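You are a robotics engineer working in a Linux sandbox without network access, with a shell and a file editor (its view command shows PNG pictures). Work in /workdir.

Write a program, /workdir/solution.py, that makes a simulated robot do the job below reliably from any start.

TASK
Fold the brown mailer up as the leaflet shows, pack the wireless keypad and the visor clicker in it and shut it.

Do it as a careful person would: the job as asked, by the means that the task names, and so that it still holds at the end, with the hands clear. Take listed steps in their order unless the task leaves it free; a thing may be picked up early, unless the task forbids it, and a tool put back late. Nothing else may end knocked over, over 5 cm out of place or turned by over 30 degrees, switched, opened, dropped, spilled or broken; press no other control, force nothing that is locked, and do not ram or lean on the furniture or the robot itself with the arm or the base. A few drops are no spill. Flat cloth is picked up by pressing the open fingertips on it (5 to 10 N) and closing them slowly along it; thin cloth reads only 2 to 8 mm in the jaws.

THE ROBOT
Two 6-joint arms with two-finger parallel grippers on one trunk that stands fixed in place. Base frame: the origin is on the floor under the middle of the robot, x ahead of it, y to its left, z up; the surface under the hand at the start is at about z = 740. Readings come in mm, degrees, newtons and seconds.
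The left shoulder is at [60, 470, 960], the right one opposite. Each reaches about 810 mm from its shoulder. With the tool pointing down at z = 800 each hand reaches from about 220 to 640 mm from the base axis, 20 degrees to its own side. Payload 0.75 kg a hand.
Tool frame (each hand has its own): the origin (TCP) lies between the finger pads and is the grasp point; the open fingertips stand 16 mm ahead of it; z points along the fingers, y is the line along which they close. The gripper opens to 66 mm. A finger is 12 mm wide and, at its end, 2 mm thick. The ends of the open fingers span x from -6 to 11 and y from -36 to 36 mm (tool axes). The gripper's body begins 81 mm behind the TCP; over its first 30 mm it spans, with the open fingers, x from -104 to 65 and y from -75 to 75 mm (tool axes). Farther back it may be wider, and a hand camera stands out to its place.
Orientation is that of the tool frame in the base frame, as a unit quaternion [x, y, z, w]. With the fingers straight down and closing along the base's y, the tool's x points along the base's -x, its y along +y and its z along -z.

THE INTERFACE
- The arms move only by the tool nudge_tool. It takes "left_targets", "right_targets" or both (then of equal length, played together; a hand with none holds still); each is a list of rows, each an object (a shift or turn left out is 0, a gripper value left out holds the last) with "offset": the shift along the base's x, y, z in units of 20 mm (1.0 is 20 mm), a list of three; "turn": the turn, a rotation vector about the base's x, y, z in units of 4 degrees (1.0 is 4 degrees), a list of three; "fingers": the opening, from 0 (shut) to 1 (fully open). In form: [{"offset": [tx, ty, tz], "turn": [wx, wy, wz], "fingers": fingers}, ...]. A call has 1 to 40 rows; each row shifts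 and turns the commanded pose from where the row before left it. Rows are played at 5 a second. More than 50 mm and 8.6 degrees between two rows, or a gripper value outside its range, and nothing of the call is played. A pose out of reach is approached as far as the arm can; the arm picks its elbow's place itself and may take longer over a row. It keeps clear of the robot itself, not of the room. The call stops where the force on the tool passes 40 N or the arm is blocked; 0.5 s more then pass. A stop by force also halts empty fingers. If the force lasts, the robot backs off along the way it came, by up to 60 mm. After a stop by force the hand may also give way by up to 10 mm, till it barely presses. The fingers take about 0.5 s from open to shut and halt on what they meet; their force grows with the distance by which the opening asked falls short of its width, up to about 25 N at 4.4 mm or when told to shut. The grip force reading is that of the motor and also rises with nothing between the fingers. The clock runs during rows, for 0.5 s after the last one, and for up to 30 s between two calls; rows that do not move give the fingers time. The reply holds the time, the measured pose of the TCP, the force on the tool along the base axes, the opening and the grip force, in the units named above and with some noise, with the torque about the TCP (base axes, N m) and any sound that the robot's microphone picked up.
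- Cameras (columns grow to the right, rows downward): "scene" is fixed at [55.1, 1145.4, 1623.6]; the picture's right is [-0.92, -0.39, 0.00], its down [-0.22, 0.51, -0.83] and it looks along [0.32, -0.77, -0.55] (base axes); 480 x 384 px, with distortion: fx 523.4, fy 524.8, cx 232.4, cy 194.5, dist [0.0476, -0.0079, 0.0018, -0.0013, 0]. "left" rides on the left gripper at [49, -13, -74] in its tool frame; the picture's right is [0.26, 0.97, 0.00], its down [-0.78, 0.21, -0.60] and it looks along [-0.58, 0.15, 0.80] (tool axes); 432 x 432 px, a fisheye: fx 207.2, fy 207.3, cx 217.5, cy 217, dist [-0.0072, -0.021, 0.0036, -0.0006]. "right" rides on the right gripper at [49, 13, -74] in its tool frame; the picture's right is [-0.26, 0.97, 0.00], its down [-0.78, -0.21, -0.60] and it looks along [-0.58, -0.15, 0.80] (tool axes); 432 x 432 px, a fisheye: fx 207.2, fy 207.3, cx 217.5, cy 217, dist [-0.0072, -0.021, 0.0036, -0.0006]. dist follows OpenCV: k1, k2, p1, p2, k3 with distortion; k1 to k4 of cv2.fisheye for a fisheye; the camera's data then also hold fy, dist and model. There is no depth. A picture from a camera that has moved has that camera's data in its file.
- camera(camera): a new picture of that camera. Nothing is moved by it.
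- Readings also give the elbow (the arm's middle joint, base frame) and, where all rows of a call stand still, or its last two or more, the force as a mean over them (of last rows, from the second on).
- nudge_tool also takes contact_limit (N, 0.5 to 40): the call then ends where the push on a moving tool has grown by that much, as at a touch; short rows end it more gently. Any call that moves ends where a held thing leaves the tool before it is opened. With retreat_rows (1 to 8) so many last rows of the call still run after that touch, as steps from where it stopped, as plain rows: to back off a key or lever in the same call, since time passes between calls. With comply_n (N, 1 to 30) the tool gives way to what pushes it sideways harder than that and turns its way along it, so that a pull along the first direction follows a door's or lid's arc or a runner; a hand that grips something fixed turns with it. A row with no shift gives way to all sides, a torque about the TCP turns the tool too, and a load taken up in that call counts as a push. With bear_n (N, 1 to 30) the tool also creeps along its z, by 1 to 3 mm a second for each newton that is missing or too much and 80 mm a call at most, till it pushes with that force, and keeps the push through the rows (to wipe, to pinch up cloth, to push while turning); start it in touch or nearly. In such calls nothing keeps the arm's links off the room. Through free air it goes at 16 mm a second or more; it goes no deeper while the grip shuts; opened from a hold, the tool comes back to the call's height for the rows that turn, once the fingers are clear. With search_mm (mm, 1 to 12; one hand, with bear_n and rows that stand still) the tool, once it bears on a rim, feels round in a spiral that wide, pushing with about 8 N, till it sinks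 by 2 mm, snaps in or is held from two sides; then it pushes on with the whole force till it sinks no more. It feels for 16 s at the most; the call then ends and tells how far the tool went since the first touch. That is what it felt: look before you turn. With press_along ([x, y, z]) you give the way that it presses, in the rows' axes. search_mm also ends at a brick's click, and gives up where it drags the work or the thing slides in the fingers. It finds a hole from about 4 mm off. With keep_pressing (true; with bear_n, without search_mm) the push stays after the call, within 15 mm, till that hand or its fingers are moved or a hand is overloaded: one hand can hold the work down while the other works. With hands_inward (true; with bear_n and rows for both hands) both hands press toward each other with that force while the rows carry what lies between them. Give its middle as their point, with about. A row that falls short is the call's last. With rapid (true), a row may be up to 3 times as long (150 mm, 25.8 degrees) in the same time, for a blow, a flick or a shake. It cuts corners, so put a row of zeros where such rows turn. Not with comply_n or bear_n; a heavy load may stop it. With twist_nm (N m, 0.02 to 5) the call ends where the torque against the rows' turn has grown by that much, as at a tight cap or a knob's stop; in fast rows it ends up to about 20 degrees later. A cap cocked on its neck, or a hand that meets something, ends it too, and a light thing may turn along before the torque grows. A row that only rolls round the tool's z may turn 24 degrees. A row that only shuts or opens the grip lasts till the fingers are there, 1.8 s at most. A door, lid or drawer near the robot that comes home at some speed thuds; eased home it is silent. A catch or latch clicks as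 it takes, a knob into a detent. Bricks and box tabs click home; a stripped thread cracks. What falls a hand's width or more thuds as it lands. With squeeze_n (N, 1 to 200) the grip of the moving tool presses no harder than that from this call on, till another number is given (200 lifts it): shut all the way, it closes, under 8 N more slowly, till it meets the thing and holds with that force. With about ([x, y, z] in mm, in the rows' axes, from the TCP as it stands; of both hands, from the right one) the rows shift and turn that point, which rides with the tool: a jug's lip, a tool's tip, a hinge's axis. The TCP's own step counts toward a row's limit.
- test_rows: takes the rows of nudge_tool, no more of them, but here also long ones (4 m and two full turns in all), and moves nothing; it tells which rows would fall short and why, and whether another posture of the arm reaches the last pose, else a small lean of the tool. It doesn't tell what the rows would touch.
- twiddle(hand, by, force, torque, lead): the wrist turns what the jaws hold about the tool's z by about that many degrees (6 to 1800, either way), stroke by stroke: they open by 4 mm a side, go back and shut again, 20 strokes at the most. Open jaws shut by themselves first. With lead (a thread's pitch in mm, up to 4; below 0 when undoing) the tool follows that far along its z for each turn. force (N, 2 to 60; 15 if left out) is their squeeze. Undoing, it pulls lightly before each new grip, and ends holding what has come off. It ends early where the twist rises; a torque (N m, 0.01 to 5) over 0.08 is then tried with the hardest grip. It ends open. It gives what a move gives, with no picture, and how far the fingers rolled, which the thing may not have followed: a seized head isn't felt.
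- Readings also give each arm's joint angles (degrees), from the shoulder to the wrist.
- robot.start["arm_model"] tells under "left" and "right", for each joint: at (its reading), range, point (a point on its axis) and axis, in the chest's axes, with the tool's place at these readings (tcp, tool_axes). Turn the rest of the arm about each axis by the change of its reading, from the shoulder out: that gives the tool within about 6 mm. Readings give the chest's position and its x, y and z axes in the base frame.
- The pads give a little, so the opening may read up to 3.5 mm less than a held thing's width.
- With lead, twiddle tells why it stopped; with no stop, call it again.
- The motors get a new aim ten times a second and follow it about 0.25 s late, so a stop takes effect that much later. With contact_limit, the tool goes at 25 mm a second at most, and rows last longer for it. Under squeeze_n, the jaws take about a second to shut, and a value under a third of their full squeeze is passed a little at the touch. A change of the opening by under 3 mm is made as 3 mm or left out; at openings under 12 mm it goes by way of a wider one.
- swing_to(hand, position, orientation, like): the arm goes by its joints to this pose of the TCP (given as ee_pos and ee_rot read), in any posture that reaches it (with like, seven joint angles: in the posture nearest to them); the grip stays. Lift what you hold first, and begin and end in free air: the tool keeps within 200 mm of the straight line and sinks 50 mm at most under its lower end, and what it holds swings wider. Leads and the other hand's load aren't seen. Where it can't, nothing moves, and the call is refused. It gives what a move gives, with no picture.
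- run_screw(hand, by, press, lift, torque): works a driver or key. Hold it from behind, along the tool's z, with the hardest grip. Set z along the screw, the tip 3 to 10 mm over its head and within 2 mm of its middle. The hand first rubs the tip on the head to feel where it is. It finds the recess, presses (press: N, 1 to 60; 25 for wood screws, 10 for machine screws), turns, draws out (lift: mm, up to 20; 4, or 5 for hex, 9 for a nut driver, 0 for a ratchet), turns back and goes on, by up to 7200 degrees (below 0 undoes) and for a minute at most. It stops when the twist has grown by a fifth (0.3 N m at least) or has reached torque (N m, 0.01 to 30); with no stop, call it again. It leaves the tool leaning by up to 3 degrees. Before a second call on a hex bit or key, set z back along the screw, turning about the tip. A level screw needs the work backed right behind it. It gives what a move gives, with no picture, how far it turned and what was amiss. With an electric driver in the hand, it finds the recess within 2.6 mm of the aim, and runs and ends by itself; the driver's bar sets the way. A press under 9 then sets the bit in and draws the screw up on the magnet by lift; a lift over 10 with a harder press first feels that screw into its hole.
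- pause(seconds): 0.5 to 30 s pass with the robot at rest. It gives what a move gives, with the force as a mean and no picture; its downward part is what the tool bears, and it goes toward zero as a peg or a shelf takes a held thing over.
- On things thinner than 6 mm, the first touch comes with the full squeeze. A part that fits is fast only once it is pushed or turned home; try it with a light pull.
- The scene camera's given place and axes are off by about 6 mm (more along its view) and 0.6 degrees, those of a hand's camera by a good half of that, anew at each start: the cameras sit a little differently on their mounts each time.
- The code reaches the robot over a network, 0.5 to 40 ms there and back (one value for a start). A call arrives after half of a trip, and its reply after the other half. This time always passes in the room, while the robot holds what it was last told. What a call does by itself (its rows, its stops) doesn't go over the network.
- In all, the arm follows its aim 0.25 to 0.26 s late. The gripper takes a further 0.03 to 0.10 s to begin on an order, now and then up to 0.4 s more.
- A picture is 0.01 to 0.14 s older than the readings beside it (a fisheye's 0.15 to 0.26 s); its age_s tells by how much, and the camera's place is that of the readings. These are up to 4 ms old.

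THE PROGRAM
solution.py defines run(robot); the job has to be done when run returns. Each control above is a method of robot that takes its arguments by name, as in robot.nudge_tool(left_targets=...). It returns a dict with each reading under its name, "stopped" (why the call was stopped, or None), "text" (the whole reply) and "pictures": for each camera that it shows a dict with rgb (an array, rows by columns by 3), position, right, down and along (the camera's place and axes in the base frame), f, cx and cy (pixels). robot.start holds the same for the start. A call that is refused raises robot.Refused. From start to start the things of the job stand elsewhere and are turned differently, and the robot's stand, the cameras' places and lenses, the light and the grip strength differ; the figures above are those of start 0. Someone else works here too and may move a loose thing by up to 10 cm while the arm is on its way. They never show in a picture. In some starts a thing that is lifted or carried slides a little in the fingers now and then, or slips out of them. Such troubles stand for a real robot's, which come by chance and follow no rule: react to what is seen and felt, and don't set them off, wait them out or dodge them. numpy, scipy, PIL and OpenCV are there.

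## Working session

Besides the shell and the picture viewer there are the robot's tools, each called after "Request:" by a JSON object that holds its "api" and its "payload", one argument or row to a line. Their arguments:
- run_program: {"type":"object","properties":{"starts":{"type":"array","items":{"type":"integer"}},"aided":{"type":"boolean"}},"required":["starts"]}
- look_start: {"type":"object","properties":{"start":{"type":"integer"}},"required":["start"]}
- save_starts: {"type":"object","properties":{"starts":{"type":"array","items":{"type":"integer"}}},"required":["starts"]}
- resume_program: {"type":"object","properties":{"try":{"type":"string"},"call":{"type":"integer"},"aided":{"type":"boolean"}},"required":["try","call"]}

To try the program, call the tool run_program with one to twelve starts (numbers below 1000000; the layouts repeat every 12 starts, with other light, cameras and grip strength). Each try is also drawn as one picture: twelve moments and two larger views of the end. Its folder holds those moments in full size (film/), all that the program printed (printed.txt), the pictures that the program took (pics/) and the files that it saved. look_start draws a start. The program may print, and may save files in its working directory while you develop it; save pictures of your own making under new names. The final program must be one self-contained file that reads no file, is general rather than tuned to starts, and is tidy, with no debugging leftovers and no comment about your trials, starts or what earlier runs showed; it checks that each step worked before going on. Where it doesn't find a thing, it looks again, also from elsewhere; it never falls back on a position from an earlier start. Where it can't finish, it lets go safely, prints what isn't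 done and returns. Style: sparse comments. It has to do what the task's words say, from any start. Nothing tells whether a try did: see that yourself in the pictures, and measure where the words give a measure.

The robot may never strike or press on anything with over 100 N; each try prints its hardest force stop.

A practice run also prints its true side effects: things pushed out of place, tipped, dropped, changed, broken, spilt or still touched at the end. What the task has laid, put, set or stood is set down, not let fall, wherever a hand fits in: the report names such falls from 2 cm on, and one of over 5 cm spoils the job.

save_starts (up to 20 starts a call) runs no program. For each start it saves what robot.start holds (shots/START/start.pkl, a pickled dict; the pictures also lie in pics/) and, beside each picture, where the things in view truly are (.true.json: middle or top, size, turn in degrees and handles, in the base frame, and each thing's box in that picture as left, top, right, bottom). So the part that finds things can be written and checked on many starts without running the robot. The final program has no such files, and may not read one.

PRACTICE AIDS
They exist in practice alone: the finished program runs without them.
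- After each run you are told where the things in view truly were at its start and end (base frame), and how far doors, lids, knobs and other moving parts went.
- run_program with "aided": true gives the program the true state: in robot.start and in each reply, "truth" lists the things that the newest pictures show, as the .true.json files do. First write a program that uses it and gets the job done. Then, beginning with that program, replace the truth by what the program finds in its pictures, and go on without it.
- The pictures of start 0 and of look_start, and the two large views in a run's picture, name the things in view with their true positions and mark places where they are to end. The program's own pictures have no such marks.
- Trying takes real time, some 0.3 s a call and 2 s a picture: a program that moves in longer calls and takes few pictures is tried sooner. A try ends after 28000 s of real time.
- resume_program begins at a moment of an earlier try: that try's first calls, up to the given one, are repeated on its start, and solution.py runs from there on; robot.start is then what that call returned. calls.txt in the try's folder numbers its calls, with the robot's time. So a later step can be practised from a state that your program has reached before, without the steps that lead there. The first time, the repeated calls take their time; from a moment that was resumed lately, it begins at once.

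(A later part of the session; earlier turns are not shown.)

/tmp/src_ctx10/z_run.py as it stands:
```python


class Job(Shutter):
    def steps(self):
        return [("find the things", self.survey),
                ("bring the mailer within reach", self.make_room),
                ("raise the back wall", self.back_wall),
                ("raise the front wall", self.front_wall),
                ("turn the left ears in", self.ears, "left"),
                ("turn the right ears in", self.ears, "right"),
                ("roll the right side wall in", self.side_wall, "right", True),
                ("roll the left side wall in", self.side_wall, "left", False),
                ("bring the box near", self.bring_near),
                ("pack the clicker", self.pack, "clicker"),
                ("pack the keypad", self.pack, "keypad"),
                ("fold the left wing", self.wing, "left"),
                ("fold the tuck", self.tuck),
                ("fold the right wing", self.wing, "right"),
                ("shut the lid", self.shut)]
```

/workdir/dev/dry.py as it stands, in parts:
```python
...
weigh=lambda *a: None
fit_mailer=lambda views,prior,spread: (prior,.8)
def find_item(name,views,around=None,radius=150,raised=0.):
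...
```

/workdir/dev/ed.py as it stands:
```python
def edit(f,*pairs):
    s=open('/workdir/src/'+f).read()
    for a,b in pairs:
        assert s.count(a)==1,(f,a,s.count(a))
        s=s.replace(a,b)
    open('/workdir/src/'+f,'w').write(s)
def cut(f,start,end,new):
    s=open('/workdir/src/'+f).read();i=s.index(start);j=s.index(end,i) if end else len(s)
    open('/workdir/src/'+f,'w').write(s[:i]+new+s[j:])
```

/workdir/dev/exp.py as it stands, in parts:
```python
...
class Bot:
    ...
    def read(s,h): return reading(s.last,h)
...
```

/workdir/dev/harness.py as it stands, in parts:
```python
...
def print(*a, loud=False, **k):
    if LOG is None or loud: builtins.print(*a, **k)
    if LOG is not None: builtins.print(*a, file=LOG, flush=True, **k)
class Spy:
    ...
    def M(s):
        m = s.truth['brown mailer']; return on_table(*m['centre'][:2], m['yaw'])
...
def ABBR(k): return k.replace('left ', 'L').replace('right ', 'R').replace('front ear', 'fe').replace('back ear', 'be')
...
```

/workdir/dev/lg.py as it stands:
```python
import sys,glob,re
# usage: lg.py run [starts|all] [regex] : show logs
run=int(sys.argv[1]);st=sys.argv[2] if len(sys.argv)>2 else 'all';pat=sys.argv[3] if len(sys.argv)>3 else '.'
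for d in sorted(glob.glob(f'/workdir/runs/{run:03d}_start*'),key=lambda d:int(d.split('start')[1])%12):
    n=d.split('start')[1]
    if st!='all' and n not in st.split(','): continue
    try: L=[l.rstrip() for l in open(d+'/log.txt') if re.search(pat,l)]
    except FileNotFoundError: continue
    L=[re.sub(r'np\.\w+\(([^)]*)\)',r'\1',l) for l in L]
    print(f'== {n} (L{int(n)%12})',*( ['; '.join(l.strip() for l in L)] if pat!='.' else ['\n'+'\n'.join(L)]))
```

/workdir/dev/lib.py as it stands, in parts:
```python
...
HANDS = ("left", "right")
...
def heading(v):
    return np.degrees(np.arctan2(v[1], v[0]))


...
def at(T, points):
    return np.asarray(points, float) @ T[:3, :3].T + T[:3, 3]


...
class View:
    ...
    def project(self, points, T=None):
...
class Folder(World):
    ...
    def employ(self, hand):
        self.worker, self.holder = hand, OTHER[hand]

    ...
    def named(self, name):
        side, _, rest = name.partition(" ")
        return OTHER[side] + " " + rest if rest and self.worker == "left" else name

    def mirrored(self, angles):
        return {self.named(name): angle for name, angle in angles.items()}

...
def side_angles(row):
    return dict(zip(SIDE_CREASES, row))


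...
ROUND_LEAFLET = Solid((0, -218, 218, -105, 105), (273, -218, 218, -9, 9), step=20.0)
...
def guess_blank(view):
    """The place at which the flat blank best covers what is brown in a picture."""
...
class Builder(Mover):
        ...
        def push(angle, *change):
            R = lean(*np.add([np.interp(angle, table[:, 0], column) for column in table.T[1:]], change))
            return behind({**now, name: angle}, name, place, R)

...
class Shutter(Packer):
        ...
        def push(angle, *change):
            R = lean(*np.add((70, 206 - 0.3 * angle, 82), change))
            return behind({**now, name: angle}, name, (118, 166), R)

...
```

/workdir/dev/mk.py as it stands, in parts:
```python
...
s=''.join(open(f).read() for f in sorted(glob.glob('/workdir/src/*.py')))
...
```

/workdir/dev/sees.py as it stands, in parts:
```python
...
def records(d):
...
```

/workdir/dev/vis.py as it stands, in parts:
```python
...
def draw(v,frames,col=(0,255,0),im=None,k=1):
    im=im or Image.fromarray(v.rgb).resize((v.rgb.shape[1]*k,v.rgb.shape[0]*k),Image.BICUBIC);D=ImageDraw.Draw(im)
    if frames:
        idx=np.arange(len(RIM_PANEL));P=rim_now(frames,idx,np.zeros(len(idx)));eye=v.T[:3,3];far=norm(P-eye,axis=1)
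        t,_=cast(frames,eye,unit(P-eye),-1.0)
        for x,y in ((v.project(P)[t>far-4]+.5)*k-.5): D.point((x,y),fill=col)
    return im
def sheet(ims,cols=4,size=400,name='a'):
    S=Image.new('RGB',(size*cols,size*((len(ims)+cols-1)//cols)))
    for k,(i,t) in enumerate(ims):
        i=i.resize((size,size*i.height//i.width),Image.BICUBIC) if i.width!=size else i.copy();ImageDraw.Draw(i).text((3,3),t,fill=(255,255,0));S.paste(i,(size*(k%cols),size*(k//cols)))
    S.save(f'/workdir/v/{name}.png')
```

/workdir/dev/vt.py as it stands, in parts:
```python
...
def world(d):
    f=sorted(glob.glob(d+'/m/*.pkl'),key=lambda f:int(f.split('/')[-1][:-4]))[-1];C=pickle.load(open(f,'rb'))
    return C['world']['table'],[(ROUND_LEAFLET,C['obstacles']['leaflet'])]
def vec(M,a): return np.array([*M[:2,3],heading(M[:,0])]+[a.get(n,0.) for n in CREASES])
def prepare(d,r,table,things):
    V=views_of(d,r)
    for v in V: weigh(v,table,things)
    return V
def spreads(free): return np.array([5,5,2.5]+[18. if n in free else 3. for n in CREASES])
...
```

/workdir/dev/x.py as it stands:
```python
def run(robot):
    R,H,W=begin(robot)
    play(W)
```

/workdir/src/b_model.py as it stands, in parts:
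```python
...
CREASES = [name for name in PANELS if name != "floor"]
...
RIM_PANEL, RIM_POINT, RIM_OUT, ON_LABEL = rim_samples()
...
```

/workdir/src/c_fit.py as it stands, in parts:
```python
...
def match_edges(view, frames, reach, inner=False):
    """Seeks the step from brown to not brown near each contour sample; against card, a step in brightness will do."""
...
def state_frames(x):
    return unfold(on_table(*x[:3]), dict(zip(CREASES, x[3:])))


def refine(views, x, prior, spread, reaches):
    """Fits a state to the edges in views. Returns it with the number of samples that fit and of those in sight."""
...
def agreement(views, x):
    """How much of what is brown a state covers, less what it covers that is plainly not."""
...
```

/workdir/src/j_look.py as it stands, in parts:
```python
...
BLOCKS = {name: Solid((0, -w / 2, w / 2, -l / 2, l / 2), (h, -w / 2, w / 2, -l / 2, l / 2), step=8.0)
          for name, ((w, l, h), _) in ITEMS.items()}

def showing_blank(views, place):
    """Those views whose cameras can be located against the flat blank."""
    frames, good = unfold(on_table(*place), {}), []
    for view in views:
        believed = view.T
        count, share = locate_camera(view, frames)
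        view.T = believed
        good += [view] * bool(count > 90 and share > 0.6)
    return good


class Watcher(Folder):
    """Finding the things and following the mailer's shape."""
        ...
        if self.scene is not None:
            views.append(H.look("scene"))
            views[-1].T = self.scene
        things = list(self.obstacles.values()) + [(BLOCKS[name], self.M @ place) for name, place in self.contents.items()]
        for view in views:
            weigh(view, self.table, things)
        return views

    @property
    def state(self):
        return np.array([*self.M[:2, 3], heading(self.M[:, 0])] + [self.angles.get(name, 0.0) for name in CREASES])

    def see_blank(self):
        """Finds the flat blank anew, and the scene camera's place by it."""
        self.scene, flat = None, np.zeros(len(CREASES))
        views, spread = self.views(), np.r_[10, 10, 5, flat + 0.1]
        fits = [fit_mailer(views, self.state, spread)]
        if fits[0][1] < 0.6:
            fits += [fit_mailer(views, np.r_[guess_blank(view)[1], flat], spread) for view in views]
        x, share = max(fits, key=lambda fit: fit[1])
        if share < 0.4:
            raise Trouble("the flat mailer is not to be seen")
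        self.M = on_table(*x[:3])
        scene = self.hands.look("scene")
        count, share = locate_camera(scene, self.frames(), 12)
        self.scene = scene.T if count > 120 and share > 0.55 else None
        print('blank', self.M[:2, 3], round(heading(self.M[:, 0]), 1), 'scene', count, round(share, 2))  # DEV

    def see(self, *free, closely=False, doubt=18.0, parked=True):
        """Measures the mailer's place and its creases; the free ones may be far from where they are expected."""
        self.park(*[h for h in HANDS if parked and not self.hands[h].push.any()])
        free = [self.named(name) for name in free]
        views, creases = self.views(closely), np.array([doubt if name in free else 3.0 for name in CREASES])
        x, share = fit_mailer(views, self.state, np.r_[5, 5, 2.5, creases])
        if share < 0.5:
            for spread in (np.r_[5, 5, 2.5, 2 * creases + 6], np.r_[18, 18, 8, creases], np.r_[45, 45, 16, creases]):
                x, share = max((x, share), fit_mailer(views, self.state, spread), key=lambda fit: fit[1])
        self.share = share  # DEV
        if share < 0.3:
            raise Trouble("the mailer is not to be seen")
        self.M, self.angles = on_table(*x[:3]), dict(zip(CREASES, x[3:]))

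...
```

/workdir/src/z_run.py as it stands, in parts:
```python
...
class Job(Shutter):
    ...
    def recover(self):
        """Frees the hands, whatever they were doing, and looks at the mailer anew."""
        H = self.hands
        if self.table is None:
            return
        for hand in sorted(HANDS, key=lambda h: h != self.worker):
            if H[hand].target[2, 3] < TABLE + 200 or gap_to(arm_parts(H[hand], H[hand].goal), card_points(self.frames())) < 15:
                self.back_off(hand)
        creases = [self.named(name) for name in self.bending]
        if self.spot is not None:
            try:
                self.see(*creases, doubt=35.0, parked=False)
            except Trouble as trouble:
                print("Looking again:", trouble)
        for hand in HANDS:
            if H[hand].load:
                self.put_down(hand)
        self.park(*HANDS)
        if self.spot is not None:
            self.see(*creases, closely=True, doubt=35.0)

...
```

```bash
cd /workdir && cat > /tmp/e.py <<'E'
exec(open('dev/ed.py').read())
edit('j_look.py',
('''    @property
    def state(self):
        return np.array([*self.M[:2, 3], heading(self.M[:, 0])] + [self.angles.get(name, 0.0) for name in CREASES])
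''','''    def state(self, shape=()):
        angles = {**self.angles, **self.mirrored(dict(shape))}
        return np.array([*self.M[:2, 3], heading(self.M[:, 0])] + [angles.get(name, 0.0) for name in CREASES])
'''),
('fit_mailer(views, self.state, spread)]','fit_mailer(views, [self.state()], spread)]'),
('np.r_[guess_blank(view)[1], flat], spread)','[np.r_[guess_blank(view)[1], flat]], spread)'),
('''

def showing_blank''','''

# The shapes in which a side wall and the lid come to rest.
SHAPES = {"right outer": [side_angles(row) for row in ((3, 2, 8), (48, 4, 15), (50, 36, 14), (52, 52, 62), (90, 88, 92))],
          "tuck": [{"lid": lid, "tuck": tuck} for lid, tuck in ((9, 66), (52, 70), (90, 89))]}


def showing_blank'''))
cut('j_look.py','    def see(self','        self.share = share','''    def see(self, *free, closely=False, unsure=False, parked=True):
        """Measures the mailer's place and its creases; the free ones may be far from where they are expected."""
        self.park(*[h for h in HANDS if parked and not self.hands[h].push.any()])
        priors = [self.state()] + [self.state(shape) for name in free if unsure for shape in SHAPES.get(name, ())]
        doubt = 35.0 if unsure and len(priors) == 1 else 18.0
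        views, creases = self.views(closely), np.array([doubt if self.named(name) in free else 3.0 for name in CREASES])
        x, share = fit_mailer(views, priors, np.r_[5, 5, 2.5, creases])
        for spread in (np.r_[18, 18, 8, creases], np.r_[5, 5, 2.5, 2 * creases + 6], np.r_[45, 45, 16, creases]):
            if share < 0.5:
                x, share = max((x, share), fit_mailer(views, priors, spread), key=lambda fit: fit[1])
''')
edit('z_run.py',('doubt=35.0, parked','unsure=True, parked'),('closely=True, doubt=35.0','closely=True, unsure=True'))
E
python3 /tmp/e.py; sed -i 's/fit_mailer=lambda views,prior,spread: (prior,.8)/fit_mailer=lambda views,priors,spread: (priors[0],.8)/' dev/dry.py; python3 dev/mk.py dev/x.py
cat > dev/vs.py <<'E'
# offline test of Watcher.see on recorded views: vs.py glob tagregex [u]
exec(open('/workdir/dev/vt.py').read().split("if __name__")[0])
class Wt(Watcher):
    def park(s,*a): pass
    def views(s,c): return s.V
class A_: push=np.zeros(3)
for d in sorted(glob.glob('runs/'+sys.argv[1])):
    table,things=world(d);print('==',d)
    for r in records(d):
        if r['free']==() or r['trueM'] is None or not re.search(sys.argv[2],r['tag']+':'+','.join(r['free'])): continue
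        W=Wt({h:A_ for h in HANDS});W.employ(r['worker']);W.M,W.angles=r['M'],dict(r['angles'])
        th=[(BLOCKS.get(k,ROUND_LEAFLET),T) for k,T in r['obstacles'].items()]+[(BLOCKS[k],r['M']@T) for k,T in r['contents'].items()]
        W.V=prepare(d,r,table,th);t=time.time()
        try: W.see(*[W.named(n) for n in r['free']],unsure='u' in sys.argv[3:] or r['kw'].get('unsure',False))
        except Trouble as e: print(r['n'],e);continue
        true=vec(r['trueM'],{**r['stale'],**r['true']});x=W.state();e=x-true
        bad={ABBR(n):f"{x[3+k]:.0f}/{true[3+k]:.0f}" for k,n in enumerate(CREASES) if n in r['true'] and (abs(e[3+k])>8 or n in r['free'] and abs(e[3+k])>3)}
        print(r['n'],r['tag'],e[:3],f'{W.share:.2f}',' '.join(f'{k}={v}' for k,v in bad.items()),f'{time.time()-t:.1f}s',flush=True)
E
timeout 550 python3 dev/vs.py '066_start*' '^(shut:.*lid|recover:.*lid.*tuck)' u
```

```text
== runs/066_start72
1227 shut [-1.2  0.3 -0.6] 0.79 Linner=94/86 1.4s
1305 shut [-0.6  1.   0.1] 0.84 tuck=83/88 1.7s
== runs/066_start73
1501 shut [-0.2 -0.1 -0.9] 0.81 Rinner=102/86 1.4s
1591 recover [ 1.6  0.3 -0.3] 0.70 Lbe=81/90 Rinner=102/86 1.2s
1602 recover [0.8 0.5 0. ] 0.75  1.6s
1622 shut [-0.1  0.4 -0.3] 0.78  1.3s
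1722 shut [ 0.4  0.5 -0.5] 0.81  10.5s
1728 recover [ 0.5 -0.2 -0.8] 0.80 tuck=61/65 1.4s
1736 recover [-0.6  0.5 -0.6] 0.84  1.7s
1761 shut [-0.1 -0.1 -0.1] 0.79  1.4s
1860 shut [ 0.6  0.3 -0.8] 0.84  3.8s
1866 recover [ 0.3 -0.3 -0.9] 0.82 tuck=60/65 1.4s
1874 recover [-0.7  0.4 -0.7] 0.83  1.7s
1897 shut [ 0.1  0.5 -0.4] 0.76  1.5s
1987 shut [0.5 0.  0.1] 0.82  4.0s
1993 recover [ 0.4 -0.6 -0.2] 0.81 tuck=60/65 1.5s
2001 recover [-0.2  0.1 -0. ] 0.85  1.8s
2022 shut [ 0.5 -0.1 -0.5] 0.77  1.4s
2119 shut [ 0.3 -0.7 -0. ] 0.82  10.5s
2125 recover [ 0.3 -1.3 -0.2] 0.82 tuck=62/66 1.4s
2133 recover [-0.3 -0.2 -0.3] 0.84  1.8s
2156 shut [-0.2 -0.  -0.3] 0.76  1.5s
2250 shut [ 0.3 -0.1 -0.4] 0.82 tuck=63/66 4.1s
== runs/066_start74
1116 shut [ 0.  -0.3  0.3] 0.81 lid=2/-1 tuck=62/66 Rinner=98/88 1.4s
1216 shut [ 1.8 -1.1  1. ] 0.84 tuck=60/63 Rinner=97/88 11.6s
1222 recover [ 2.  -1.7  0.7] 0.82 tuck=60/63 1.5s
1230 recover [ 1.3 -0.1  1. ] 0.84  1.9s
1251 shut [ 0.3 -0.2  1.2] 0.75 lid=13/10 tuck=58/63 1.5s
1349 shut [ 1.8 -1.4  1.2] 0.82 tuck=61/65 11.4s
1355 recover [ 1.7 -1.9  1. ] 0.81 tuck=61/65 1.5s
1363 recover [ 0.6 -0.7  1.2] 0.86  1.9s
1384 shut [0.6 0.4 0.8] 0.76 lid=13/10 tuck=60/65 1.6s
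1485 shut [ 2.3 -0.8  1. ] 0.82 tuck=61/65 11.2s
1491 recover [ 2.4 -1.3  0.8] 0.79 tuck=61/65 1.4s
1499 recover [ 1.4 -0.2  1. ] 0.83  1.8s
1519 shut [0.2 0.1 0.9] 0.75 tuck=61/65 1.5s
1617 shut [ 1.8 -1.9  1. ] 0.84 tuck=61/65 Rinner=95/86 11.0s
1623 recover [ 1.7 -1.9  0.7] 0.81 tuck=61/65 1.5s
1631 recover [ 0.8 -0.8  0.8] 0.86  1.8s
1654 shut [ 0.2 -0.1  0.2] 0.76 tuck=60/65 1.5s
1760 shut [ 1.8 -0.9  0.8] 0.83 tuck=62/65 10.9s
1766 recover [ 2.  -1.6  0.6] 0.81 tuck=62/65 1.4s
1774 recover [ 1.1 -0.5  0.7] 0.86  1.7s
1794 shut [ 0.1 -0.6  0.9] 0.75 tuck=61/66 1.5s
1891 shut [ 1.8 -0.5  1.1] 0.83 tuck=62/65 4.0s
== runs/066_start75
== runs/066_start76
940 shut [-0.8 -0.2  0.5] 0.80 Rinner=99/87 1.4s
1039 shut [0.8 0.2 0.1] 0.87 Rinner=101/87 4.4s
1045 recover [0.9 0.2 0.4] 0.84  1.5s
1053 recover [ 1.   0.2 -0.1] 0.80  1.9s
1074 shut [-0.6 -0.3 -0.1] 0.82  1.5s
1177 shut [ 0.8  0.3 -0.2] 0.86 Rfe=81/90 Rinner=97/88 4.2s
1183 recover [ 0.3  0.2 -0.1] 0.86  1.4s
1191 recover [ 1.1  0.1 -0.5] 0.82  1.8s
1213 shut [-0.4 -0.2 -0.2] 0.83  1.6s
1309 shut [ 0.7  0.6 -0.3] 0.86 Rinner=97/88 4.4s
1315 recover [ 0.2  0.5 -0.1] 0.86  1.5s
1323 recover [ 0.7  0.7 -0.6] 0.81  1.8s
1346 shut [-0.7 -0.1 -0.2] 0.81  1.5s
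1450 shut [1.3 0.7 0. ] 0.86 Rinner=97/88 4.5s
1456 recover [0.8 0.3 0.2] 0.87  1.6s
1464 recover [ 1.7  0.6 -0.2] 0.80  1.9s
1489 shut [-0.1 -0.3  0.2] 0.82  1.6s
1595 shut [ 1.4  0.1 -0. ] 0.85 Rinner=97/88 4.5s
1601 recover [ 0.9 -0.1  0.1] 0.86  1.5s
1609 recover [ 1.6  0.2 -0.3] 0.82  1.7s
1632 shut [-0.7 -0.  -0.4] 0.81  1.5s
== runs/066_start77
1157 shut [ 0.5 -0.6  1.4] 0.85 tuck=108/67 Rinner=97/86 1.4s
1257 shut [ 0.9 -1.   0. ] 0.94 Lwing=79/70 Rfe=80/90 Rinner=98/86 1.7s
1263 recover [-0.7 -1.2  0.1] 0.93  1.4s
1271 recover [ 0.8 -0.6  0.3] 0.91  1.8s
1293 shut [ 1.6 -1.4  0.7] 0.94  1.5s
1392 shut [  2.7 -13.4   0.3] 0.50 lid=12/9 tuck=97/66 Router=101/90 1.8s
1398 recover [-1.5 -1.6  0.5] 0.92  1.5s
1406 recover [-0.2 -1.2  0.7] 0.93 tuck=62/66 1.8s
1429 shut [ 0.8 -0.7  0.8] 0.95  1.5s
1523 shut [-0.  -1.2  0.9] 0.89  4.2s
1529 recover [-0.4 -1.   0.7] 0.85  1.4s
1537 recover [-0.6 -0.8  1. ] 0.87 tuck=63/67 1.7s
1557 shut [ 0.  -1.1  0.7] 0.93  1.4s
1648 shut [-0.4 -1.6  0.2] 0.94 Rfe=81/90 1.7s
1654 recover [-1.7 -1.1  0.3] 0.94  1.5s
1662 recover [-0.2 -0.7  0.3] 0.91  1.7s
1682 shut [ 0.6 -1.   0.8] 0.93  1.3s
1773 shut [ 0.3 -1.1  0.3] 0.95  1.7s
1779 recover [-1.  -0.9  0.2] 0.91  1.4s
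1787 recover [ 0.3 -0.7  0.3] 0.92 tuck=63/67 1.7s
1810 shut [ 0.5 -1.1  0.7] 0.92  1.3s
1901 shut [-0.2 -1.2  0.6] 0.94 Rfe=81/90 1.6s
== runs/066_start78
== runs/066_start79
== runs/066_start80
== runs/066_start81
1110 shut [-0.2  0.1  0.5] 0.80 Linner=97/86 Rinner=103/88 1.3s
1191 shut [ 0.4  0.6 -0.2] 0.83 tuck=84/88 Linner=97/86 Rinner=103/88 Rwing=79/89 1.7s
== runs/066_start82
== runs/066_start83
1184 shut [ 0.6 -1.7  0.6] 0.86 Rinner=99/88 1.4s
1265 shut [ 1.5 -1.   0.1] 0.88 lid=86/92 Rinner=101/88 1.7s
1271 recover [ 0.5 -1.5  0. ] 0.89 lid=87/92 Rinner=101/88 1.4s
1277 recover [ 1.4 -1.   0. ] 0.85 Lwing=75/89 Rinner=102/88 1.7s
1280 shut [ 0.7 -1.4  0. ] 0.89 lid=87/92 Rinner=103/88 1.4s
1309 recover [0.9 0.3 0.3] 0.81 lid=88/91 Linner=94/85 Rinner=104/88 1.3s
1320 recover [ 2.1 -0.9  0.6] 0.86 Lwing=75/89 Rinner=104/88 1.7s
1323 shut [ 1.2 -1.4  0.6] 0.89 lid=87/91 Rinner=105/88 1.4s
1353 recover [0.3 0.  0.3] 0.85 Linner=95/85 Rinner=106/88 1.3s
1364 recover [ 1.9 -0.5  0.5] 0.86 Linner=94/85 Lwing=75/89 Rtop=83/91 Rinner=106/88 1.7s
1380 shut [ 3.6  3.5 -0.5] 0.88 lid=88/91 Linner=94/85 Lwing=81/89 Rtop=81/91 Rinner=108/88 1.3s
1402 recover [ 0.4  0.1 -0. ] 0.90 Linner=96/85 Rtop=81/91 Rinner=109/88 1.3s
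1411 recover [ 2.5 -0.6  0.1] 0.86 Linner=95/85 Lwing=75/89 Rtop=80/91 Rinner=109/88 1.7s
1430 shut [4.4 6.1 0.5] 0.86 lid=88/91 Linner=96/85 Lwing=81/89 Rtop=79/92 Rinner=110/88 1.4s
1449 recover [ 0.8 -0.1 -0.1] 0.80 lid=88/91 1.4s
1457 recover [ 0.9 -1.   0.2] 0.84  1.7s
1460 shut [ 0.2 -1.3  0.2] 0.87 lid=87/91 1.4s
```

```bash
cd /workdir && timeout 550 python3 dev/vs.py '066_start*' '^(side_wall|recover):.*outer' u
```

```text
== runs/066_start72
607 side_wall [ 1.4 -1.3 -0. ] 0.69 Lbe=83/72 Rinner=110/104 2.6s
616 recover [ 0.4 -0.6 -0.2] 0.67 Lbe=83/72 Rtop=58/76 Rinner=130/104 2.4s
625 recover [ 0.6 -1.  -0.1] 0.74 Rtop=69/76 Rinner=118/104 3.0s
663 side_wall [ 0.7 -0.7 -1. ] 0.70 Lbe=71/63 Rinner=109/100 2.2s
767 recover [-0.3 -0.9 -0.1] 0.74 Rbe=81/90 2.4s
775 recover [ 0.2  0.  -0.2] 0.75 Rbe=80/90 3.1s
853 recover [-0.3 -0.1 -0.8] 0.72 Rbe=78/90 2.4s
861 recover [-0.1  0.1 -0.8] 0.76 Louter=7/4 Ltop=-3/5 Rbe=79/90 Rinner=95/86 2.9s
996 side_wall [ 0.2  0.2 -1. ] 0.68 Ltop=59/80 Linner=129/99 Rfe=77/90 Rinner=96/86 2.1s
== runs/066_start73
966 side_wall [ 0.5 -0.5 -0.7] 0.68 Lbe=80/70 Rtop=73/70 Rinner=116/109 2.5s
975 recover [-0.   0.1 -1.1] 0.67 Rtop=62/70 Rinner=127/109 2.3s
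984 recover [ 0.3 -0.7 -0.7] 0.75 Rfe=80/90 Rbe=81/90 Rinner=119/109 2.9s
1026 side_wall [ 0.3 -0.3 -0.7] 0.68 Rtop=73/82 Rinner=116/98 2.2s
1250 side_wall [ 0.9 -0.1 -0.5] 0.67 Lbe=70/90 Linner=108/98 Rfe=79/90 Rinner=94/86 2.2s
== runs/066_start74
628 side_wall [ 0.6 -0.8  0.4] 0.65 Lbe=83/67 Rinner=110/98 2.1s
834 side_wall [-0.4 -0.1  0.7] 0.72 Lbe=79/90 Ltop=78/81 Linner=111/98 2.2s
== runs/066_start75
609 side_wall [-0.6 -0.3 -1. ] 0.59 Rtop=68/80 Rinner=121/99 2.2s
795 side_wall [-1.1 -0.4 -0.7] 0.65 Lbe=80/90 Ltop=55/81 Linner=57/98 2.1s
804 recover [-0.9 -0.6 -0.8] 0.66 back=85/89 Ltop=76/81 Linner=113/98 Rfe=80/90 Rinner=95/86 2.6s
813 recover [ 0.6 -0.6 -0.8] 0.69 Linner=106/98 3.1s
901 side_wall [ 1.2 -0.4 -0.7] 0.68 Lbe=80/90 Linner=104/96 Rfe=80/90 2.6s
910 recover [-0.7 -0.8 -0.6] 0.64 Linner=105/96 2.4s
918 recover [ 0.3 -0.7 -0.6] 0.68 Linner=103/96 3.0s
984 side_wall [ 0.6 -0.3 -0.7] 0.70 Linner=107/96 2.7s
993 recover [ 0.1  0.  -0.4] 0.63 Linner=102/96 2.4s
1001 recover [ 0.9 -0.  -0.5] 0.70 back=87/90 Linner=103/96 3.2s
1068 side_wall [ 1.2 -0.5 -0.5] 0.69 Ltop=80/86 Linner=108/95 2.7s
1077 recover [-0.7 -0.7 -0.6] 0.64 Ltop=76/86 Linner=113/95 2.5s
1085 recover [ 0.2 -0.6 -0.6] 0.70 Ltop=93/86 3.1s
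1154 side_wall [ 1.5 -0.7 -1. ] 0.69 Ltop=82/87 Linner=106/92 2.8s
1163 recover [-0.8 -0.4 -0.9] 0.67 Ltop=82/87 Linner=106/92 2.4s
1171 recover [ 0.3 -0.3 -1.1] 0.70 Ltop=93/87 3.1s
1241 side_wall [ 1.4 -0.4 -1.4] 0.67 Ltop=80/88 Linner=108/91 2.8s
== runs/066_start76
548 side_wall [-0.3 -0.8 -0. ] 0.71 Rtop=72/80 Rinner=115/100 2.2s
712 side_wall [ 0.  -0.5 -0.2] 0.71 Ltop=66/82 Linner=122/97 Rinner=94/86 2.2s
== runs/066_start77
464 recover [-0.7  0.4  0.1] 0.67  2.5s
472 recover [-0.3  0.5  0.1] 0.84 Rtop=-3/1 3.0s
615 side_wall [-0.4 -1.   0.9] 0.64 Lbe=82/72 Rtop=72/81 Rinner=116/98 2.3s
718 recover [0.1 0.7 0.3] 0.78  2.4s
726 recover [0.7 0.6 0.5] 0.77 Ltop=-3/3 Linner=2/-2 3.0s
798 recover [-1.9 -3.5  0.2] 0.85 Louter=64/67 Ltop=15/26 Linner=20/2 Rinner=95/86 2.6s
810 recover [ 0.7 -0.   1. ] 0.80 Ltop=10/23 Linner=13/1 3.2s
925 side_wall [-0.9  0.2  0.9] 0.85 Lbe=80/90 Ltop=74/81 Linner=114/98 2.3s
== runs/066_start78
562 side_wall [ 0.9  0.1 -0.6] 0.66 Lbe=84/69 2.7s
571 recover [ 1.   0.2 -0.7] 0.74 Lbe=83/69 Rtop=53/49 2.4s
580 recover [ 0.6  0.4 -0.4] 0.79 Lbe=81/69 Rtop=55/49 Rinner=59/66 2.9s
661 the mailer is not to be seen
== runs/066_start79
679 side_wall [ 0.3 -1.6  0.3] 0.68 Lbe=87/72 Rtop=65/79 Rinner=125/100 2.6s
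688 recover [-1.  -1.2 -0.2] 0.71 Rtop=64/79 Rinner=126/100 2.2s
697 recover [-0.1 -1.2  0.1] 0.75 Rtop=67/79 Rinner=123/100 2.7s
760 side_wall [-0.4 -1.4 -0.6] 0.67 Rtop=76/86 Rinner=112/94 2.6s
769 recover [-1.1 -1.1 -0.8] 0.67 Rtop=70/86 Rinner=119/94 2.5s
777 recover [-0.3 -1.  -0.5] 0.74 Rtop=71/86 Rinner=119/94 2.9s
843 side_wall [-0.2 -1.1 -0.6] 0.69 Rtop=77/89 Rinner=111/90 2.6s
852 recover [-2.  -1.2  0.1] 0.68 Rtop=67/89 2.4s
860 recover [-1.  -1.   0.4] 0.76 Rtop=77/89 Rinner=113/90 2.9s
929 side_wall [-0.4 -1.8  0.1] 0.72 Rtop=79/92 Rinner=110/87 2.8s
938 recover [-1.6 -1.6 -0.6] 0.70 Rtop=75/92 2.5s
946 recover [-0.8 -0.8 -0.3] 0.77 Rtop=73/92 Rinner=117/87 3.0s
1014 side_wall [-0.5 -1.2 -0.7] 0.72 Rtop=80/92 Rinner=109/87 2.6s
1023 recover [-1.3 -1.5 -0.8] 0.73 Rtop=82/92 2.5s
1031 recover [-0.2 -0.7 -0.6] 0.77 Rtop=77/92 Rinner=112/87 3.3s
1101 side_wall [-0.9 -1.   0.1] 0.73 Rtop=81/93 Rinner=107/86 2.9s
== runs/066_start80
555 side_wall [-1.   0.  -0.6] 0.71 Lbe=84/70 Rtop=76/80 Rinner=111/99 2.3s
659 recover [-0.8  0.9 -0.6] 0.76 Lbe=83/70 2.5s
667 recover [-0.3  0.6 -0.5] 0.74 Lbe=82/70 Ltop=-3/2 Linner=2/-2 Rbe=81/90 3.1s
820 side_wall [-1.1 -0.3  0.4] 0.72 Lbe=81/90 Ltop=77/81 Linner=111/98 Rinner=95/85 2.3s
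== runs/066_start81
513 side_wall [ 0.1  0.4 -0.7] 0.70 Lbe=83/70 Rtop=71/80 Rinner=118/99 2.3s
614 recover [0.4 0.6 0.4] 0.80  2.4s
622 recover [1.  0.8 0.5] 0.75 Ltop=-3/0 3.1s
706 recover [ 0.3  0.7 -0.1] 0.80 Rbe=78/90 2.4s
714 recover [ 0.8  0.9 -0.2] 0.75 Ltop=-2/3 Rbe=78/90 Rinner=95/86 3.1s
863 side_wall [ 0.1 -0.1  0.7] 0.72 Ltop=76/81 Linner=112/99 Rfe=76/90 Rinner=96/87 2.2s
== runs/066_start82
677 side_wall [-0.9 -0.3 -0.3] 0.63 Lbe=81/72 Rtop=76/80 Rinner=113/99 2.2s
846 side_wall [-1.7 -0.2  0.2] 0.64 Lbe=81/90 Louter=75/90 Linner=64/99 2.3s
855 recover [-1.3 -0.3 -0. ] 0.67 back=86/89 Linner=110/99 Rfe=81/90 Rinner=94/85 2.6s
864 recover [-0.2 -0.  -0. ] 0.70 back=86/89 Linner=107/99 3.2s
959 side_wall [ 0.5 -0.1 -0.6] 0.69 Lbe=81/90 Ltop=80/84 Linner=108/95 Rfe=81/90 2.8s
968 recover [-0.8 -0.3 -0. ] 0.66 Linner=104/95 2.4s
976 recover [ 0.9  0.  -0.4] 0.67 back=86/90 Ltop=79/84 Linner=109/95 3.1s
1048 side_wall [ 0.7  0.3 -0.2] 0.66 Ltop=79/86 Linner=109/94 2.8s
1057 recover [-1.4  0.4  0.1] 0.58 Louter=81/90 Linner=103/94 2.5s
1065 recover [ 1.   1.  -0.3] 0.67 back=86/90 Linner=100/94 3.2s
1138 side_wall [0.6 0.  0.3] 0.66 Ltop=81/87 Linner=107/93 Rfe=77/90 2.8s
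1147 recover [-1.1 -0.1  0.6] 0.65 Linner=103/93 2.5s
1155 recover [0.6 0.3 0.4] 0.68 back=87/90 Ltop=82/87 Linner=106/93 3.0s
1224 side_wall [ 0.3  0.1 -0.3] 0.68 Ltop=84/88 Linner=105/91 Rfe=79/90 2.8s
1233 recover [-1.5  0.2  0. ] 0.65 Ltop=81/88 Linner=107/91 2.5s
1241 recover [-0.1  0.3 -0.3] 0.68 back=86/90 Linner=101/91 2.8s
1307 side_wall [-0.1 -0.4 -0.5] 0.68 Ltop=84/90 Linner=104/90 2.4s
== runs/066_start83
557 side_wall [ 0.8 -1.3  0.4] 0.63 Rinner=110/100 1.9s
689 recover [-0.  -0.4  0.2] 0.83 Ltop=11/29 Linner=21/-1 Rinner=95/86 2.1s
701 recover [ 1.6 -0.7  0.6] 0.80 Ltop=17/25 Linner=6/-2 2.6s
759 recover [-1.4  5.7  0.5] 0.76 Louter=75/69 Ltop=5/31 Linner=21/-2 2.1s
771 recover [ 1.  -0.8  1. ] 0.78 Ltop=20/26 Linner=4/-2 2.6s
824 recover [-0.5  0.3 -0.4] 0.70 Louter=37/51 Ltop=42/27 Linner=20/-3 2.1s
836 recover [ 1.6 -1.1  0.4] 0.79 Ltop=17/27 Linner=9/-3 2.6s
944 side_wall [ 0.2 -0.8  0.5] 0.76 Lbe=81/90 Ltop=73/81 Linner=115/98 1.9s
```

```bash
cd /workdir && cat > /tmp/a.py <<'E'
exec(open('/workdir/dev/vt.py').read().split("if __name__")[0])
d='/workdir/runs/066_start83';table,things=world(d)
r=[r for r in records(d) if r['n']==1265][0]
V=prepare(d,r,table,things);prior=vec(r['M'],r['angles']);true=vec(r['trueM'],{**r['stale'],**r['true']})
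sp=spreads(r['free']);ims=[]
for p in (prior,true):
    x,good,seen=refine(V,p,p,sp,(12,8,5,3,2));print({ABBR(n):round(a) for n,a in zip(CREASES,x[3:])},x[:3]-true[:3],good,seen,agreement(V,x))
    for v in V:
        im=draw(v,state_frames(x),k=3);D=ImageDraw.Draw(im)
        idx,lift,found,way,_=match_edges(v,state_frames(x),3,True)
        for (a,b),i in zip((found+.5)*3-.5,idx): D.ellipse((a-1,b-1,a+1,b+1),fill=(255,0,0) if ON_LABEL[i] else (0,0,255))
        c=(v.project(at(r['trueM'],(0,0,40))))*3;ims.append((im.crop((c[0]-220,c[1]-220,c[0]+220,c[1]+220)),v.camera))
sheet(ims,4,440)
E
timeout 550 python3 /tmp/a.py
```

```text
{'front': 87, 'back': 92, 'lid': 89, 'tuck': 88, 'Lfe': 78, 'Lbe': 82, 'Louter': 88, 'Ltop': 95, 'Linner': 92, 'Lwing': 84, 'Rfe': 80, 'Rbe': 81, 'Router': 91, 'Rtop': 88, 'Rinner': 101, 'Rwing': 88} [ 1.5 -0.8  0. ] 1781 2093 3858.197
{'front': 89, 'back': 92, 'lid': 89, 'tuck': 88, 'Lfe': 87, 'Lbe': 88, 'Louter': 89, 'Ltop': 97, 'Linner': 88, 'Lwing': 89, 'Rfe': 86, 'Rbe': 86, 'Router': 91, 'Rtop': 95, 'Rinner': 93, 'Rwing': 89} [ 1.4 -0.7 -0. ] 1764 2062 3879.1196
```

View /workdir/v/a.png

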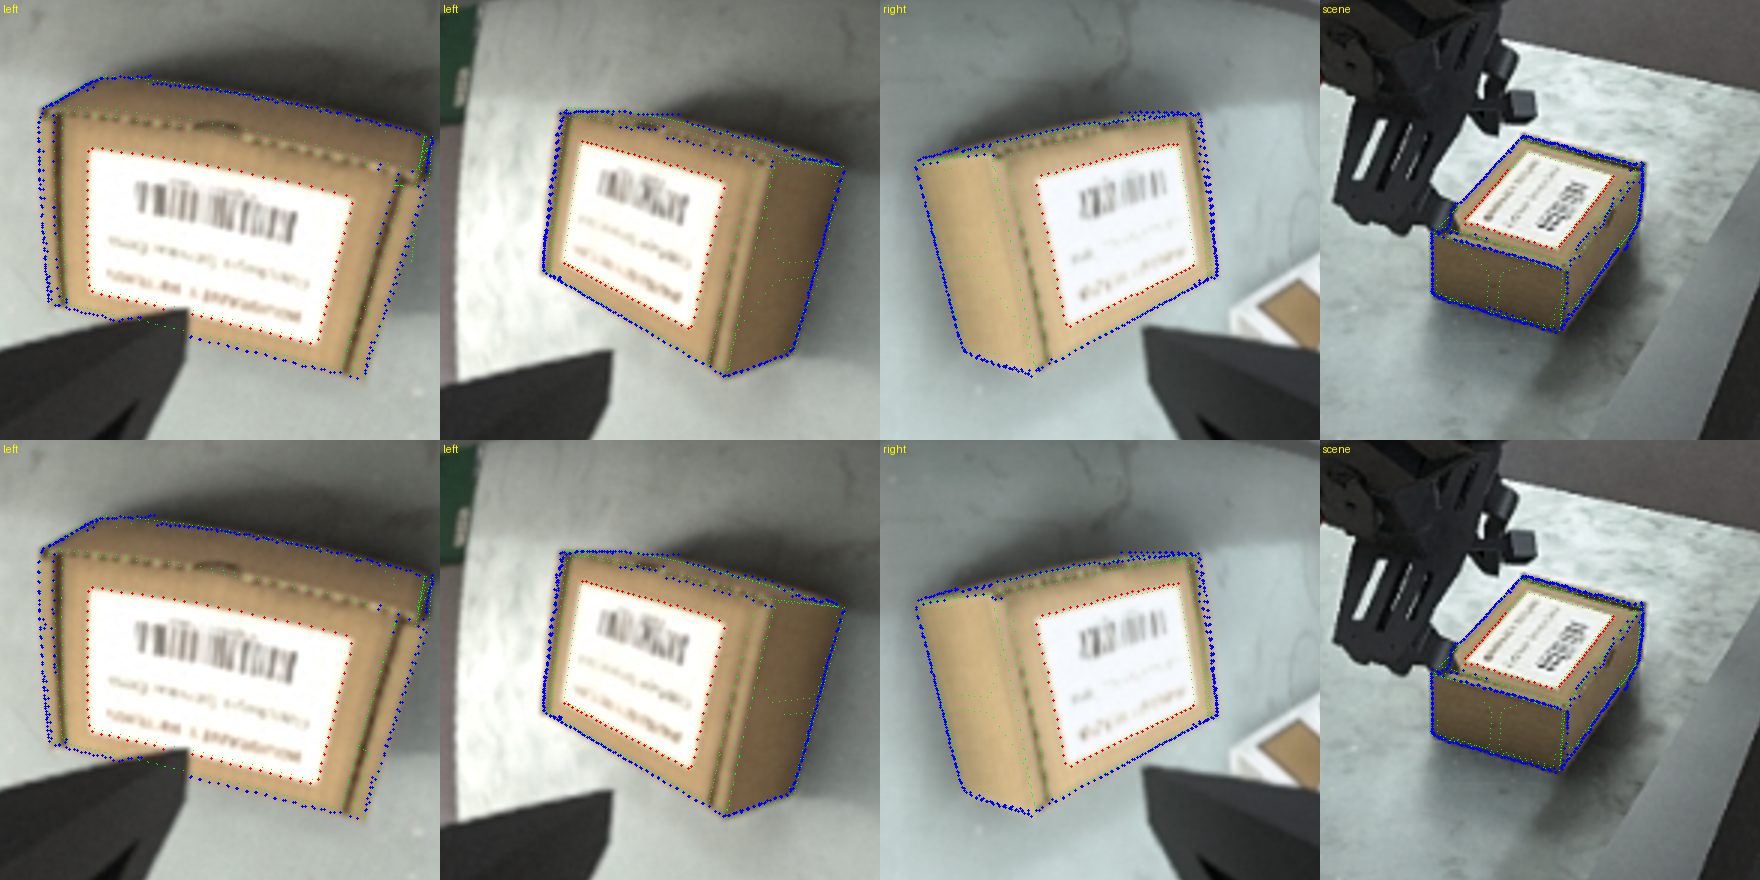

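```bash
cd /workdir && python3 dev/lg.py 066 all 'click' | grep -v "^$" | sed 's/item clicker[^;]*;//g; s/packed clicker[^;]*;//g; s/aside clicker[^;]*;//g; s/draw clicker[^;]*;//g; s/ODD //g; s/sound: //g' | cut -c1-420; python3 dev/lg.py 066 72,78 | awk '/curl_side/{f=1} f' | grep -E "u2|u3|u5|close|seat|S1|S2|S7|click|side_wall|==" | cut -c1-210 | head -34
```

```text
== 72 (L0)        [650] heard: click, click; [982] heard: click, click;     packed clicker -6.71339325426966 -24.602795375500534
== 73 (L1)          [1013] heard: click, click; [1235] heard: click, click;      packed clicker -30.874651330838162 -21.84406539026719
== 74 (L2)       [614] heard: click, click; [820] heard: click, click;      packed clicker -5.350281571736328 -21.8487792372502
== 75 (L3)      [595] heard: click, click; [783] heard: click, click
== 76 (L4)      [539] heard: click, click; [697] heard: click, click;     packed clicker -34.64367727711692 -28.825714684203604
== 77 (L5)      [601] heard: click, click; [912] heard: click, click;     packed clicker -32.5699264666437 -23.74188149381996
== 78 (L6)      self.see(*SIDE_CREASES, closely=H.clicks == clicks)
== 79 (L7)        [707] heard: click, click
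== 80 (L8)      [543] heard: click, click; [807] heard: click, click;     packed clicker -27.95872506447518 -28.3478835584105
== 81 (L9)     [500] heard: click, click; [849] heard: click, click;     packed clicker -30.452368422687968 -25.275294200315102
== 82 (L10)        [664] heard: click, click; [832] heard: click, click
== 83 (L11)      [543] heard: click, click; [929] heard: click, click; stopped in row 4 (left hand): the held thing left the tool; the commanded pose is now the measured one;     packed clicker -7.168008485141611 -28.661480575452458
[541] u2: box=386,-28,-92 back=92 Lbe=82 Rbe=89 Rfe=89 Rinner=21 Router=84 Rtop=88 | r tip [65.5 -6.8 50.2] aim [64.8 -8.  47.5] F [ 8.1 -3.2  5. ] w 55.9
[546] u3: box=386,-27,-92 Rinner=45 Router=86 Rtop=82 | r tip [66.5 -4.7 38.7] aim [63.5 -8.  36.2] F [ 5.2 -1.4  3. ] w 46.9
[551] u5: box=386,-26,-92 back=91 Lbe=84 Rinner=71 Router=88 Rtop=79 | r tip [70.2 -7.6 24.2] aim [72.2 -8.  25. ] F [ 3.5 -2.3  2.8] w 37.5
[554] close: box=385,-29,-92 Lbe=77 Rbe=90 Rinner=86 Router=89 Rtop=82 | r tip [80.6 -8.8 23.1] aim [80.  -8.  24.8] F [-8.8  4.7 -3.2] w 20.5
[559] close: Lbe=73 Rfe=90 Rinner=108 Router=90 Rtop=70 | r tip [84.7 -8.8 23.2] aim [85.5 -8.  25.3] F [-6.7  3.4 -4. ] w 11.5
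[562] seat: TILT 1 box=386,-29,-92 front=87 Lbe=74 Louter=1 Rinner=110 | r tip [84.8 -7.8 25.3] aim [85.5 -8.  25.3] F [-5.9  3.6 -2.4] w 8.5
[568] S10 N20: box=384,-31,-92 Lbe=70 Louter=0 Rinner=103 Rtop=77 | r tip [ 87.5 -11.8   8.6] aim [84.8 -7.8 25.4] F [-5.   2.4  9.6] w 9.7
[571] seat:  | r tip [ 87.5 -11.8   8.5] aim [ 87.5 -11.8   8.6] F [ 4.5 -3.3  0.6] w 9.7
[577] S14 N29: box=385,-31,-92 Lbe=69 Rinner=102 Rtop=78 | r tip [ 87.5 -11.9   5.4] aim [ 87.3 -11.3   8.8] F [-1.2  0.2 29.6] w 9.2
[580] seat: Lbe=70 Rinner=103 | r tip [ 87.6 -11.6   5.2] aim [ 87.5 -11.9   5.4] F [ 3.4 -2.8  1.6] w 9.2
[586] S200 N29: box=385,-31,-91 Lbe=69 Rtop=77 | r tip [ 87.4 -11.    5.6] aim [ 87.4 -11.    6. ] F [ 1.3 -2.5 35.6] w 8.7
[589] seat: Lbe=70 | r tip [ 87.3 -10.8   5.5] aim [ 87.4 -11.    5.6] F [ 3.1 -3.4  4.5] w 8.7
[595] S7 N16:  | r tip [ 87.5 -10.4   5.6] aim [ 87.6 -10.6   5.6] F [ 5.3 -5.4 24.8] w 9.2
[607] side_wall: box=390,-21,-92 back=90 front=88 Lbe=72 Lfe=84 Louter=1 Rinner=104 Rtop=76 | saw Router=90 Rtop=79 Rinner=108 0.69
   ^ at 607 ['side_wall']
[647] seat: box=392,-20,-92 back=89 Lbe=69 | r tip [83.7 -6.2 30.3] aim [84.5 -8.  30. ] F [-8.   4.7 -0.4] w 8.3
  [650] ODD heard: click, click
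[653] S10 N20: box=390,-24,-92 Lbe=62 Louter=0 Rinner=100 Rtop=80 | r tip [ 87.8 -10.1  17.7] aim [84.  -6.1 30.6] F [-3.5  1.8 10.2] w 9.0
[656] seat:  | r tip [ 88.  -10.3  17.6] aim [ 87.8 -10.1  17.7] F [ 2.4 -0.2 -0.4] w 9.0
[663] side_wall: Lbe=63 Rtop=79 | saw Router=90 Rtop=77 Rinner=111 0.70
[685] side_wall: box=390,-25,-93 Lbe=68 Rinner=85 Rtop=95 | saw back=89 front=89 0.74
   ^ at 758 ['side_wall', 'raise_side']
   ^ at 844 ['side_wall', 'raise_side']
[967] u2: Lbe=90 Lfe=90 Linner=9 Louter=90 Ltop=93 Rtop=94 | l tip [64.9 -4.9 50.4] aim [64.8 -8.  47.5] F [ 5.6 -5.3  1.6] w 55.7
[970] u3: Linner=20 Ltop=100 | l tip [66.3 -1.5 39.5] aim [63.5 -8.  36.2] F [12.4 -8.3  6. ] w 47.6
[977] u5: box=395,-25,-94 Linner=48 Ltop=99 Rtop=93 | l tip [72.3 -5.9 24.4] aim [72.2 -8.  25. ] F [ 5.3 -2.4  3.8] w 36.8
[980] close: TILT 1 box=393,-28,-94 Lbe=89 Lfe=89 Linner=69 Louter=89 Ltop=93 | l tip [76.7 -9.1 26.3] aim [80.  -8.  25.1] F [-6.7  2.3  0.4] w 23.0
  [982] ODD heard: click, click
[985] close: box=393,-29,-94 Lbe=90 Lfe=90 Linner=100 Louter=90 Ltop=80 | l tip [82.8 -8.7 27.1] aim [85.5 -8.  25.6] F [-5.   2.2 -3.1] w 10.8
[988] seat: TILT 1 box=393,-28,-94 | l tip [82.3 -8.9 27.5] aim [85.5 -8.  25.6] F [-4.9  2.  -0.5] w 8.7
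[996] side_wall: TILT 1 box=393,-29,-94 back=89 Linner=99 | saw Louter=91 Ltop=59 Linner=129 0.68 OFF Ltop=59/80 Linner=129/99
[1026] side_wall: box=393,-30,-94 front=90 Linner=86 Ltop=94 | saw back=88 front=90 0.71
item clicker [ 428.8  338.6 -137. ] [0.95, 0.68]
item clicker [346.5  29.1 179.6] [0.93, 0.73]
```

```bash
cd /workdir && for s in 72 73 74 75 76 77 78 79 80 81 82 83; do echo "== $s $(awk '/ears|MARK 5/{f=1} f' runs/066_start$s/log.txt | grep -A1 -E '^  hook' | grep -v '^--' | sed -E 's/^  hook z//; s/\[[0-9]+\] lift://; s/box=[^ ]* //; s/\| saw.*//; s/(back|front|[LR][fb]e|lid|[LR]wing|tuck)=-?[0-9]+ //g; s/outer/o/g; s/inner/i/g; s/top/t/g' | tr '\n' ' ' | sed -E 's/ +/ /g' | cut -c1-700)"; done
```

```text
== 72  1.7 in -0.9 up -2.5 6.0 Ro=12 Rt=-1 1.5 in 0.3 up -3.1 6.0 Li=-1 Lo=1 Lt=-1 Ri=86 Rt=94 1.5 in -6.0 up -10.8 6.0 Li=0 Lo=0 Lt=0 1.3 in 0.4 up -2.2 6.0 Lo=1 1.2 in 0.4 up -3.4 6.0 Li=-1 Lo=1 1.2 in 0.8 up -3.6 6.0 1.4 in 1.0 up -4.5 6.0 Li=-2 Lo=4 Lt=5 1.4 in -2.6 up -7.2 6.0 Li=-1 Lo=6 Lt=7 
== 73  -0.2 in -0.8 up -3.3 6.0 Ri=-2 Ro=1 Rt=0 -0.7 in -0.5 up -3.3 6.0 Ri=0 Ro=0 Rt=1 -0.5 in -0.7 up -2.3 6.0 Ro=11 6.0 in -6.0 up -9.5 6.0 -4.0 in -0.3 up -3.6 0.0 Li=-1 Lo=3 Lt=8 Rt=93 -4.0 in -5.1 up -10.0 0.0 Lo=5 Lt=10 
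== 74  0.3 in -0.4 up -3.8 6.0 Ro=1 Rt=0 0.3 in -0.3 up -3.6 6.0 Ro=11 Rt=1 -4.0 in -1.6 up -4.7 0.0 Li=-2 Lo=3 Lt=8 -4.0 in -5.7 up -10.4 0.0 Li=-1 Lo=5 Lt=11 
== 75  0.4 in -1.7 up -5.6 6.0 Ri=-2 Rt=3 0.2 in -1.8 up -4.4 6.0 Ri=0 Ro=9 Rt=4 -4.0 in -0.6 up -2.7 0.0 Lo=10 
== 76  1.7 in 0.4 up -2.5 6.0 Ro=12 Rt=-1 0.8 in -0.9 up -3.6 6.0 Lo=11 Lt=1 
== 77  0.5 in -0.2 up -4.2 6.0 Ri=-1 Ro=1 Rt=-1 0.4 in -0.2 up -3.7 6.0 Ri=-2 Rt=0 0.3 in -0.0 up -2.2 6.0 Ri=-1 Ro=0 Rt=1 0.3 in -0.6 up -4.0 6.0 Ro=1 0.5 in -0.2 up -3.6 6.0 Ri=0 Ro=10 Rt=2 1.1 in -0.9 up -4.7 6.0 Li=-2 Lt=1 1.0 in -1.1 up -4.0 6.0 Lt=3 0.9 in -0.9 up -3.7 6.0 0.8 in -1.6 up -5.2 6.0 Li=-1 Lo=6 Lt=5 
== 78  0.3 in -0.3 up -2.8 6.0 Ro=12 Rt=0 
== 79  1.4 in -0.7 up -2.1 6.0 Ro=1 Rt=0 1.5 in -0.8 up -2.3 6.0 Ro=12 Rt=-1 
== 80  -4.0 in -0.7 up -2.8 0.0 Ro=9 Rt=4 0.4 in -0.8 up -5.1 6.0 Li=-1 Lo=1 Lt=-1 Ri=86 Rt=94 0.4 in -1.0 up -5.1 6.0 Li=0 Lt=0 0.5 in -0.9 up -4.5 6.0 Li=-2 Lo=0 Lt=2 0.5 in -0.8 up -5.3 6.0 Lo=4 Lt=5 0.5 in -3.5 up -7.8 6.0 Li=0 Lo=8 Lt=6 
== 81  -0.5 in -1.8 up -4.4 6.0 Ro=12 Rt=0 -0.5 in -1.0 up -3.5 6.0 Li=-1 Lo=1 -0.4 in -0.5 up -2.9 6.0 -0.4 in -0.8 up -3.6 6.0 Li=-2 -0.6 in -0.6 up -4.1 6.0 Li=-1 Lo=0 Lt=1 -0.4 in -0.3 up -3.9 6.0 Li=-2 Lt=2 -0.6 in -0.9 up -4.3 6.0 Lt=3 -0.7 in -1.3 up -5.1 6.0 Lo=4 Lt=5 -0.6 in -3.6 up -9.1 6.0 Li=0 Lo=10 Lt=6 
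== 82  -0.2 in -0.4 up -3.9 6.0 Ri=-1 Ro=1 Rt=0 -0.6 in -0.1 up -5.4 6.0 Ri=-2 Ro=0 Rt=2 -0.5 in -0.3 up -3.5 6.0 Ri=0 Ro=10 Rt=4 -4.0 in -1.2 up -5.2 0.0 Lo=8 Lt=6 Ri=86 Rt=94 
== 83  0.5 in -0.2 up -3.1 6.0 Ro=11 Rt=0 1.5 in 0.4 up -1.7 6.0 1.2 in 1.1 up -1.1 6.0 Lo=1 1.0 in 1.5 up -0.9 6.0 Lo=13 
```

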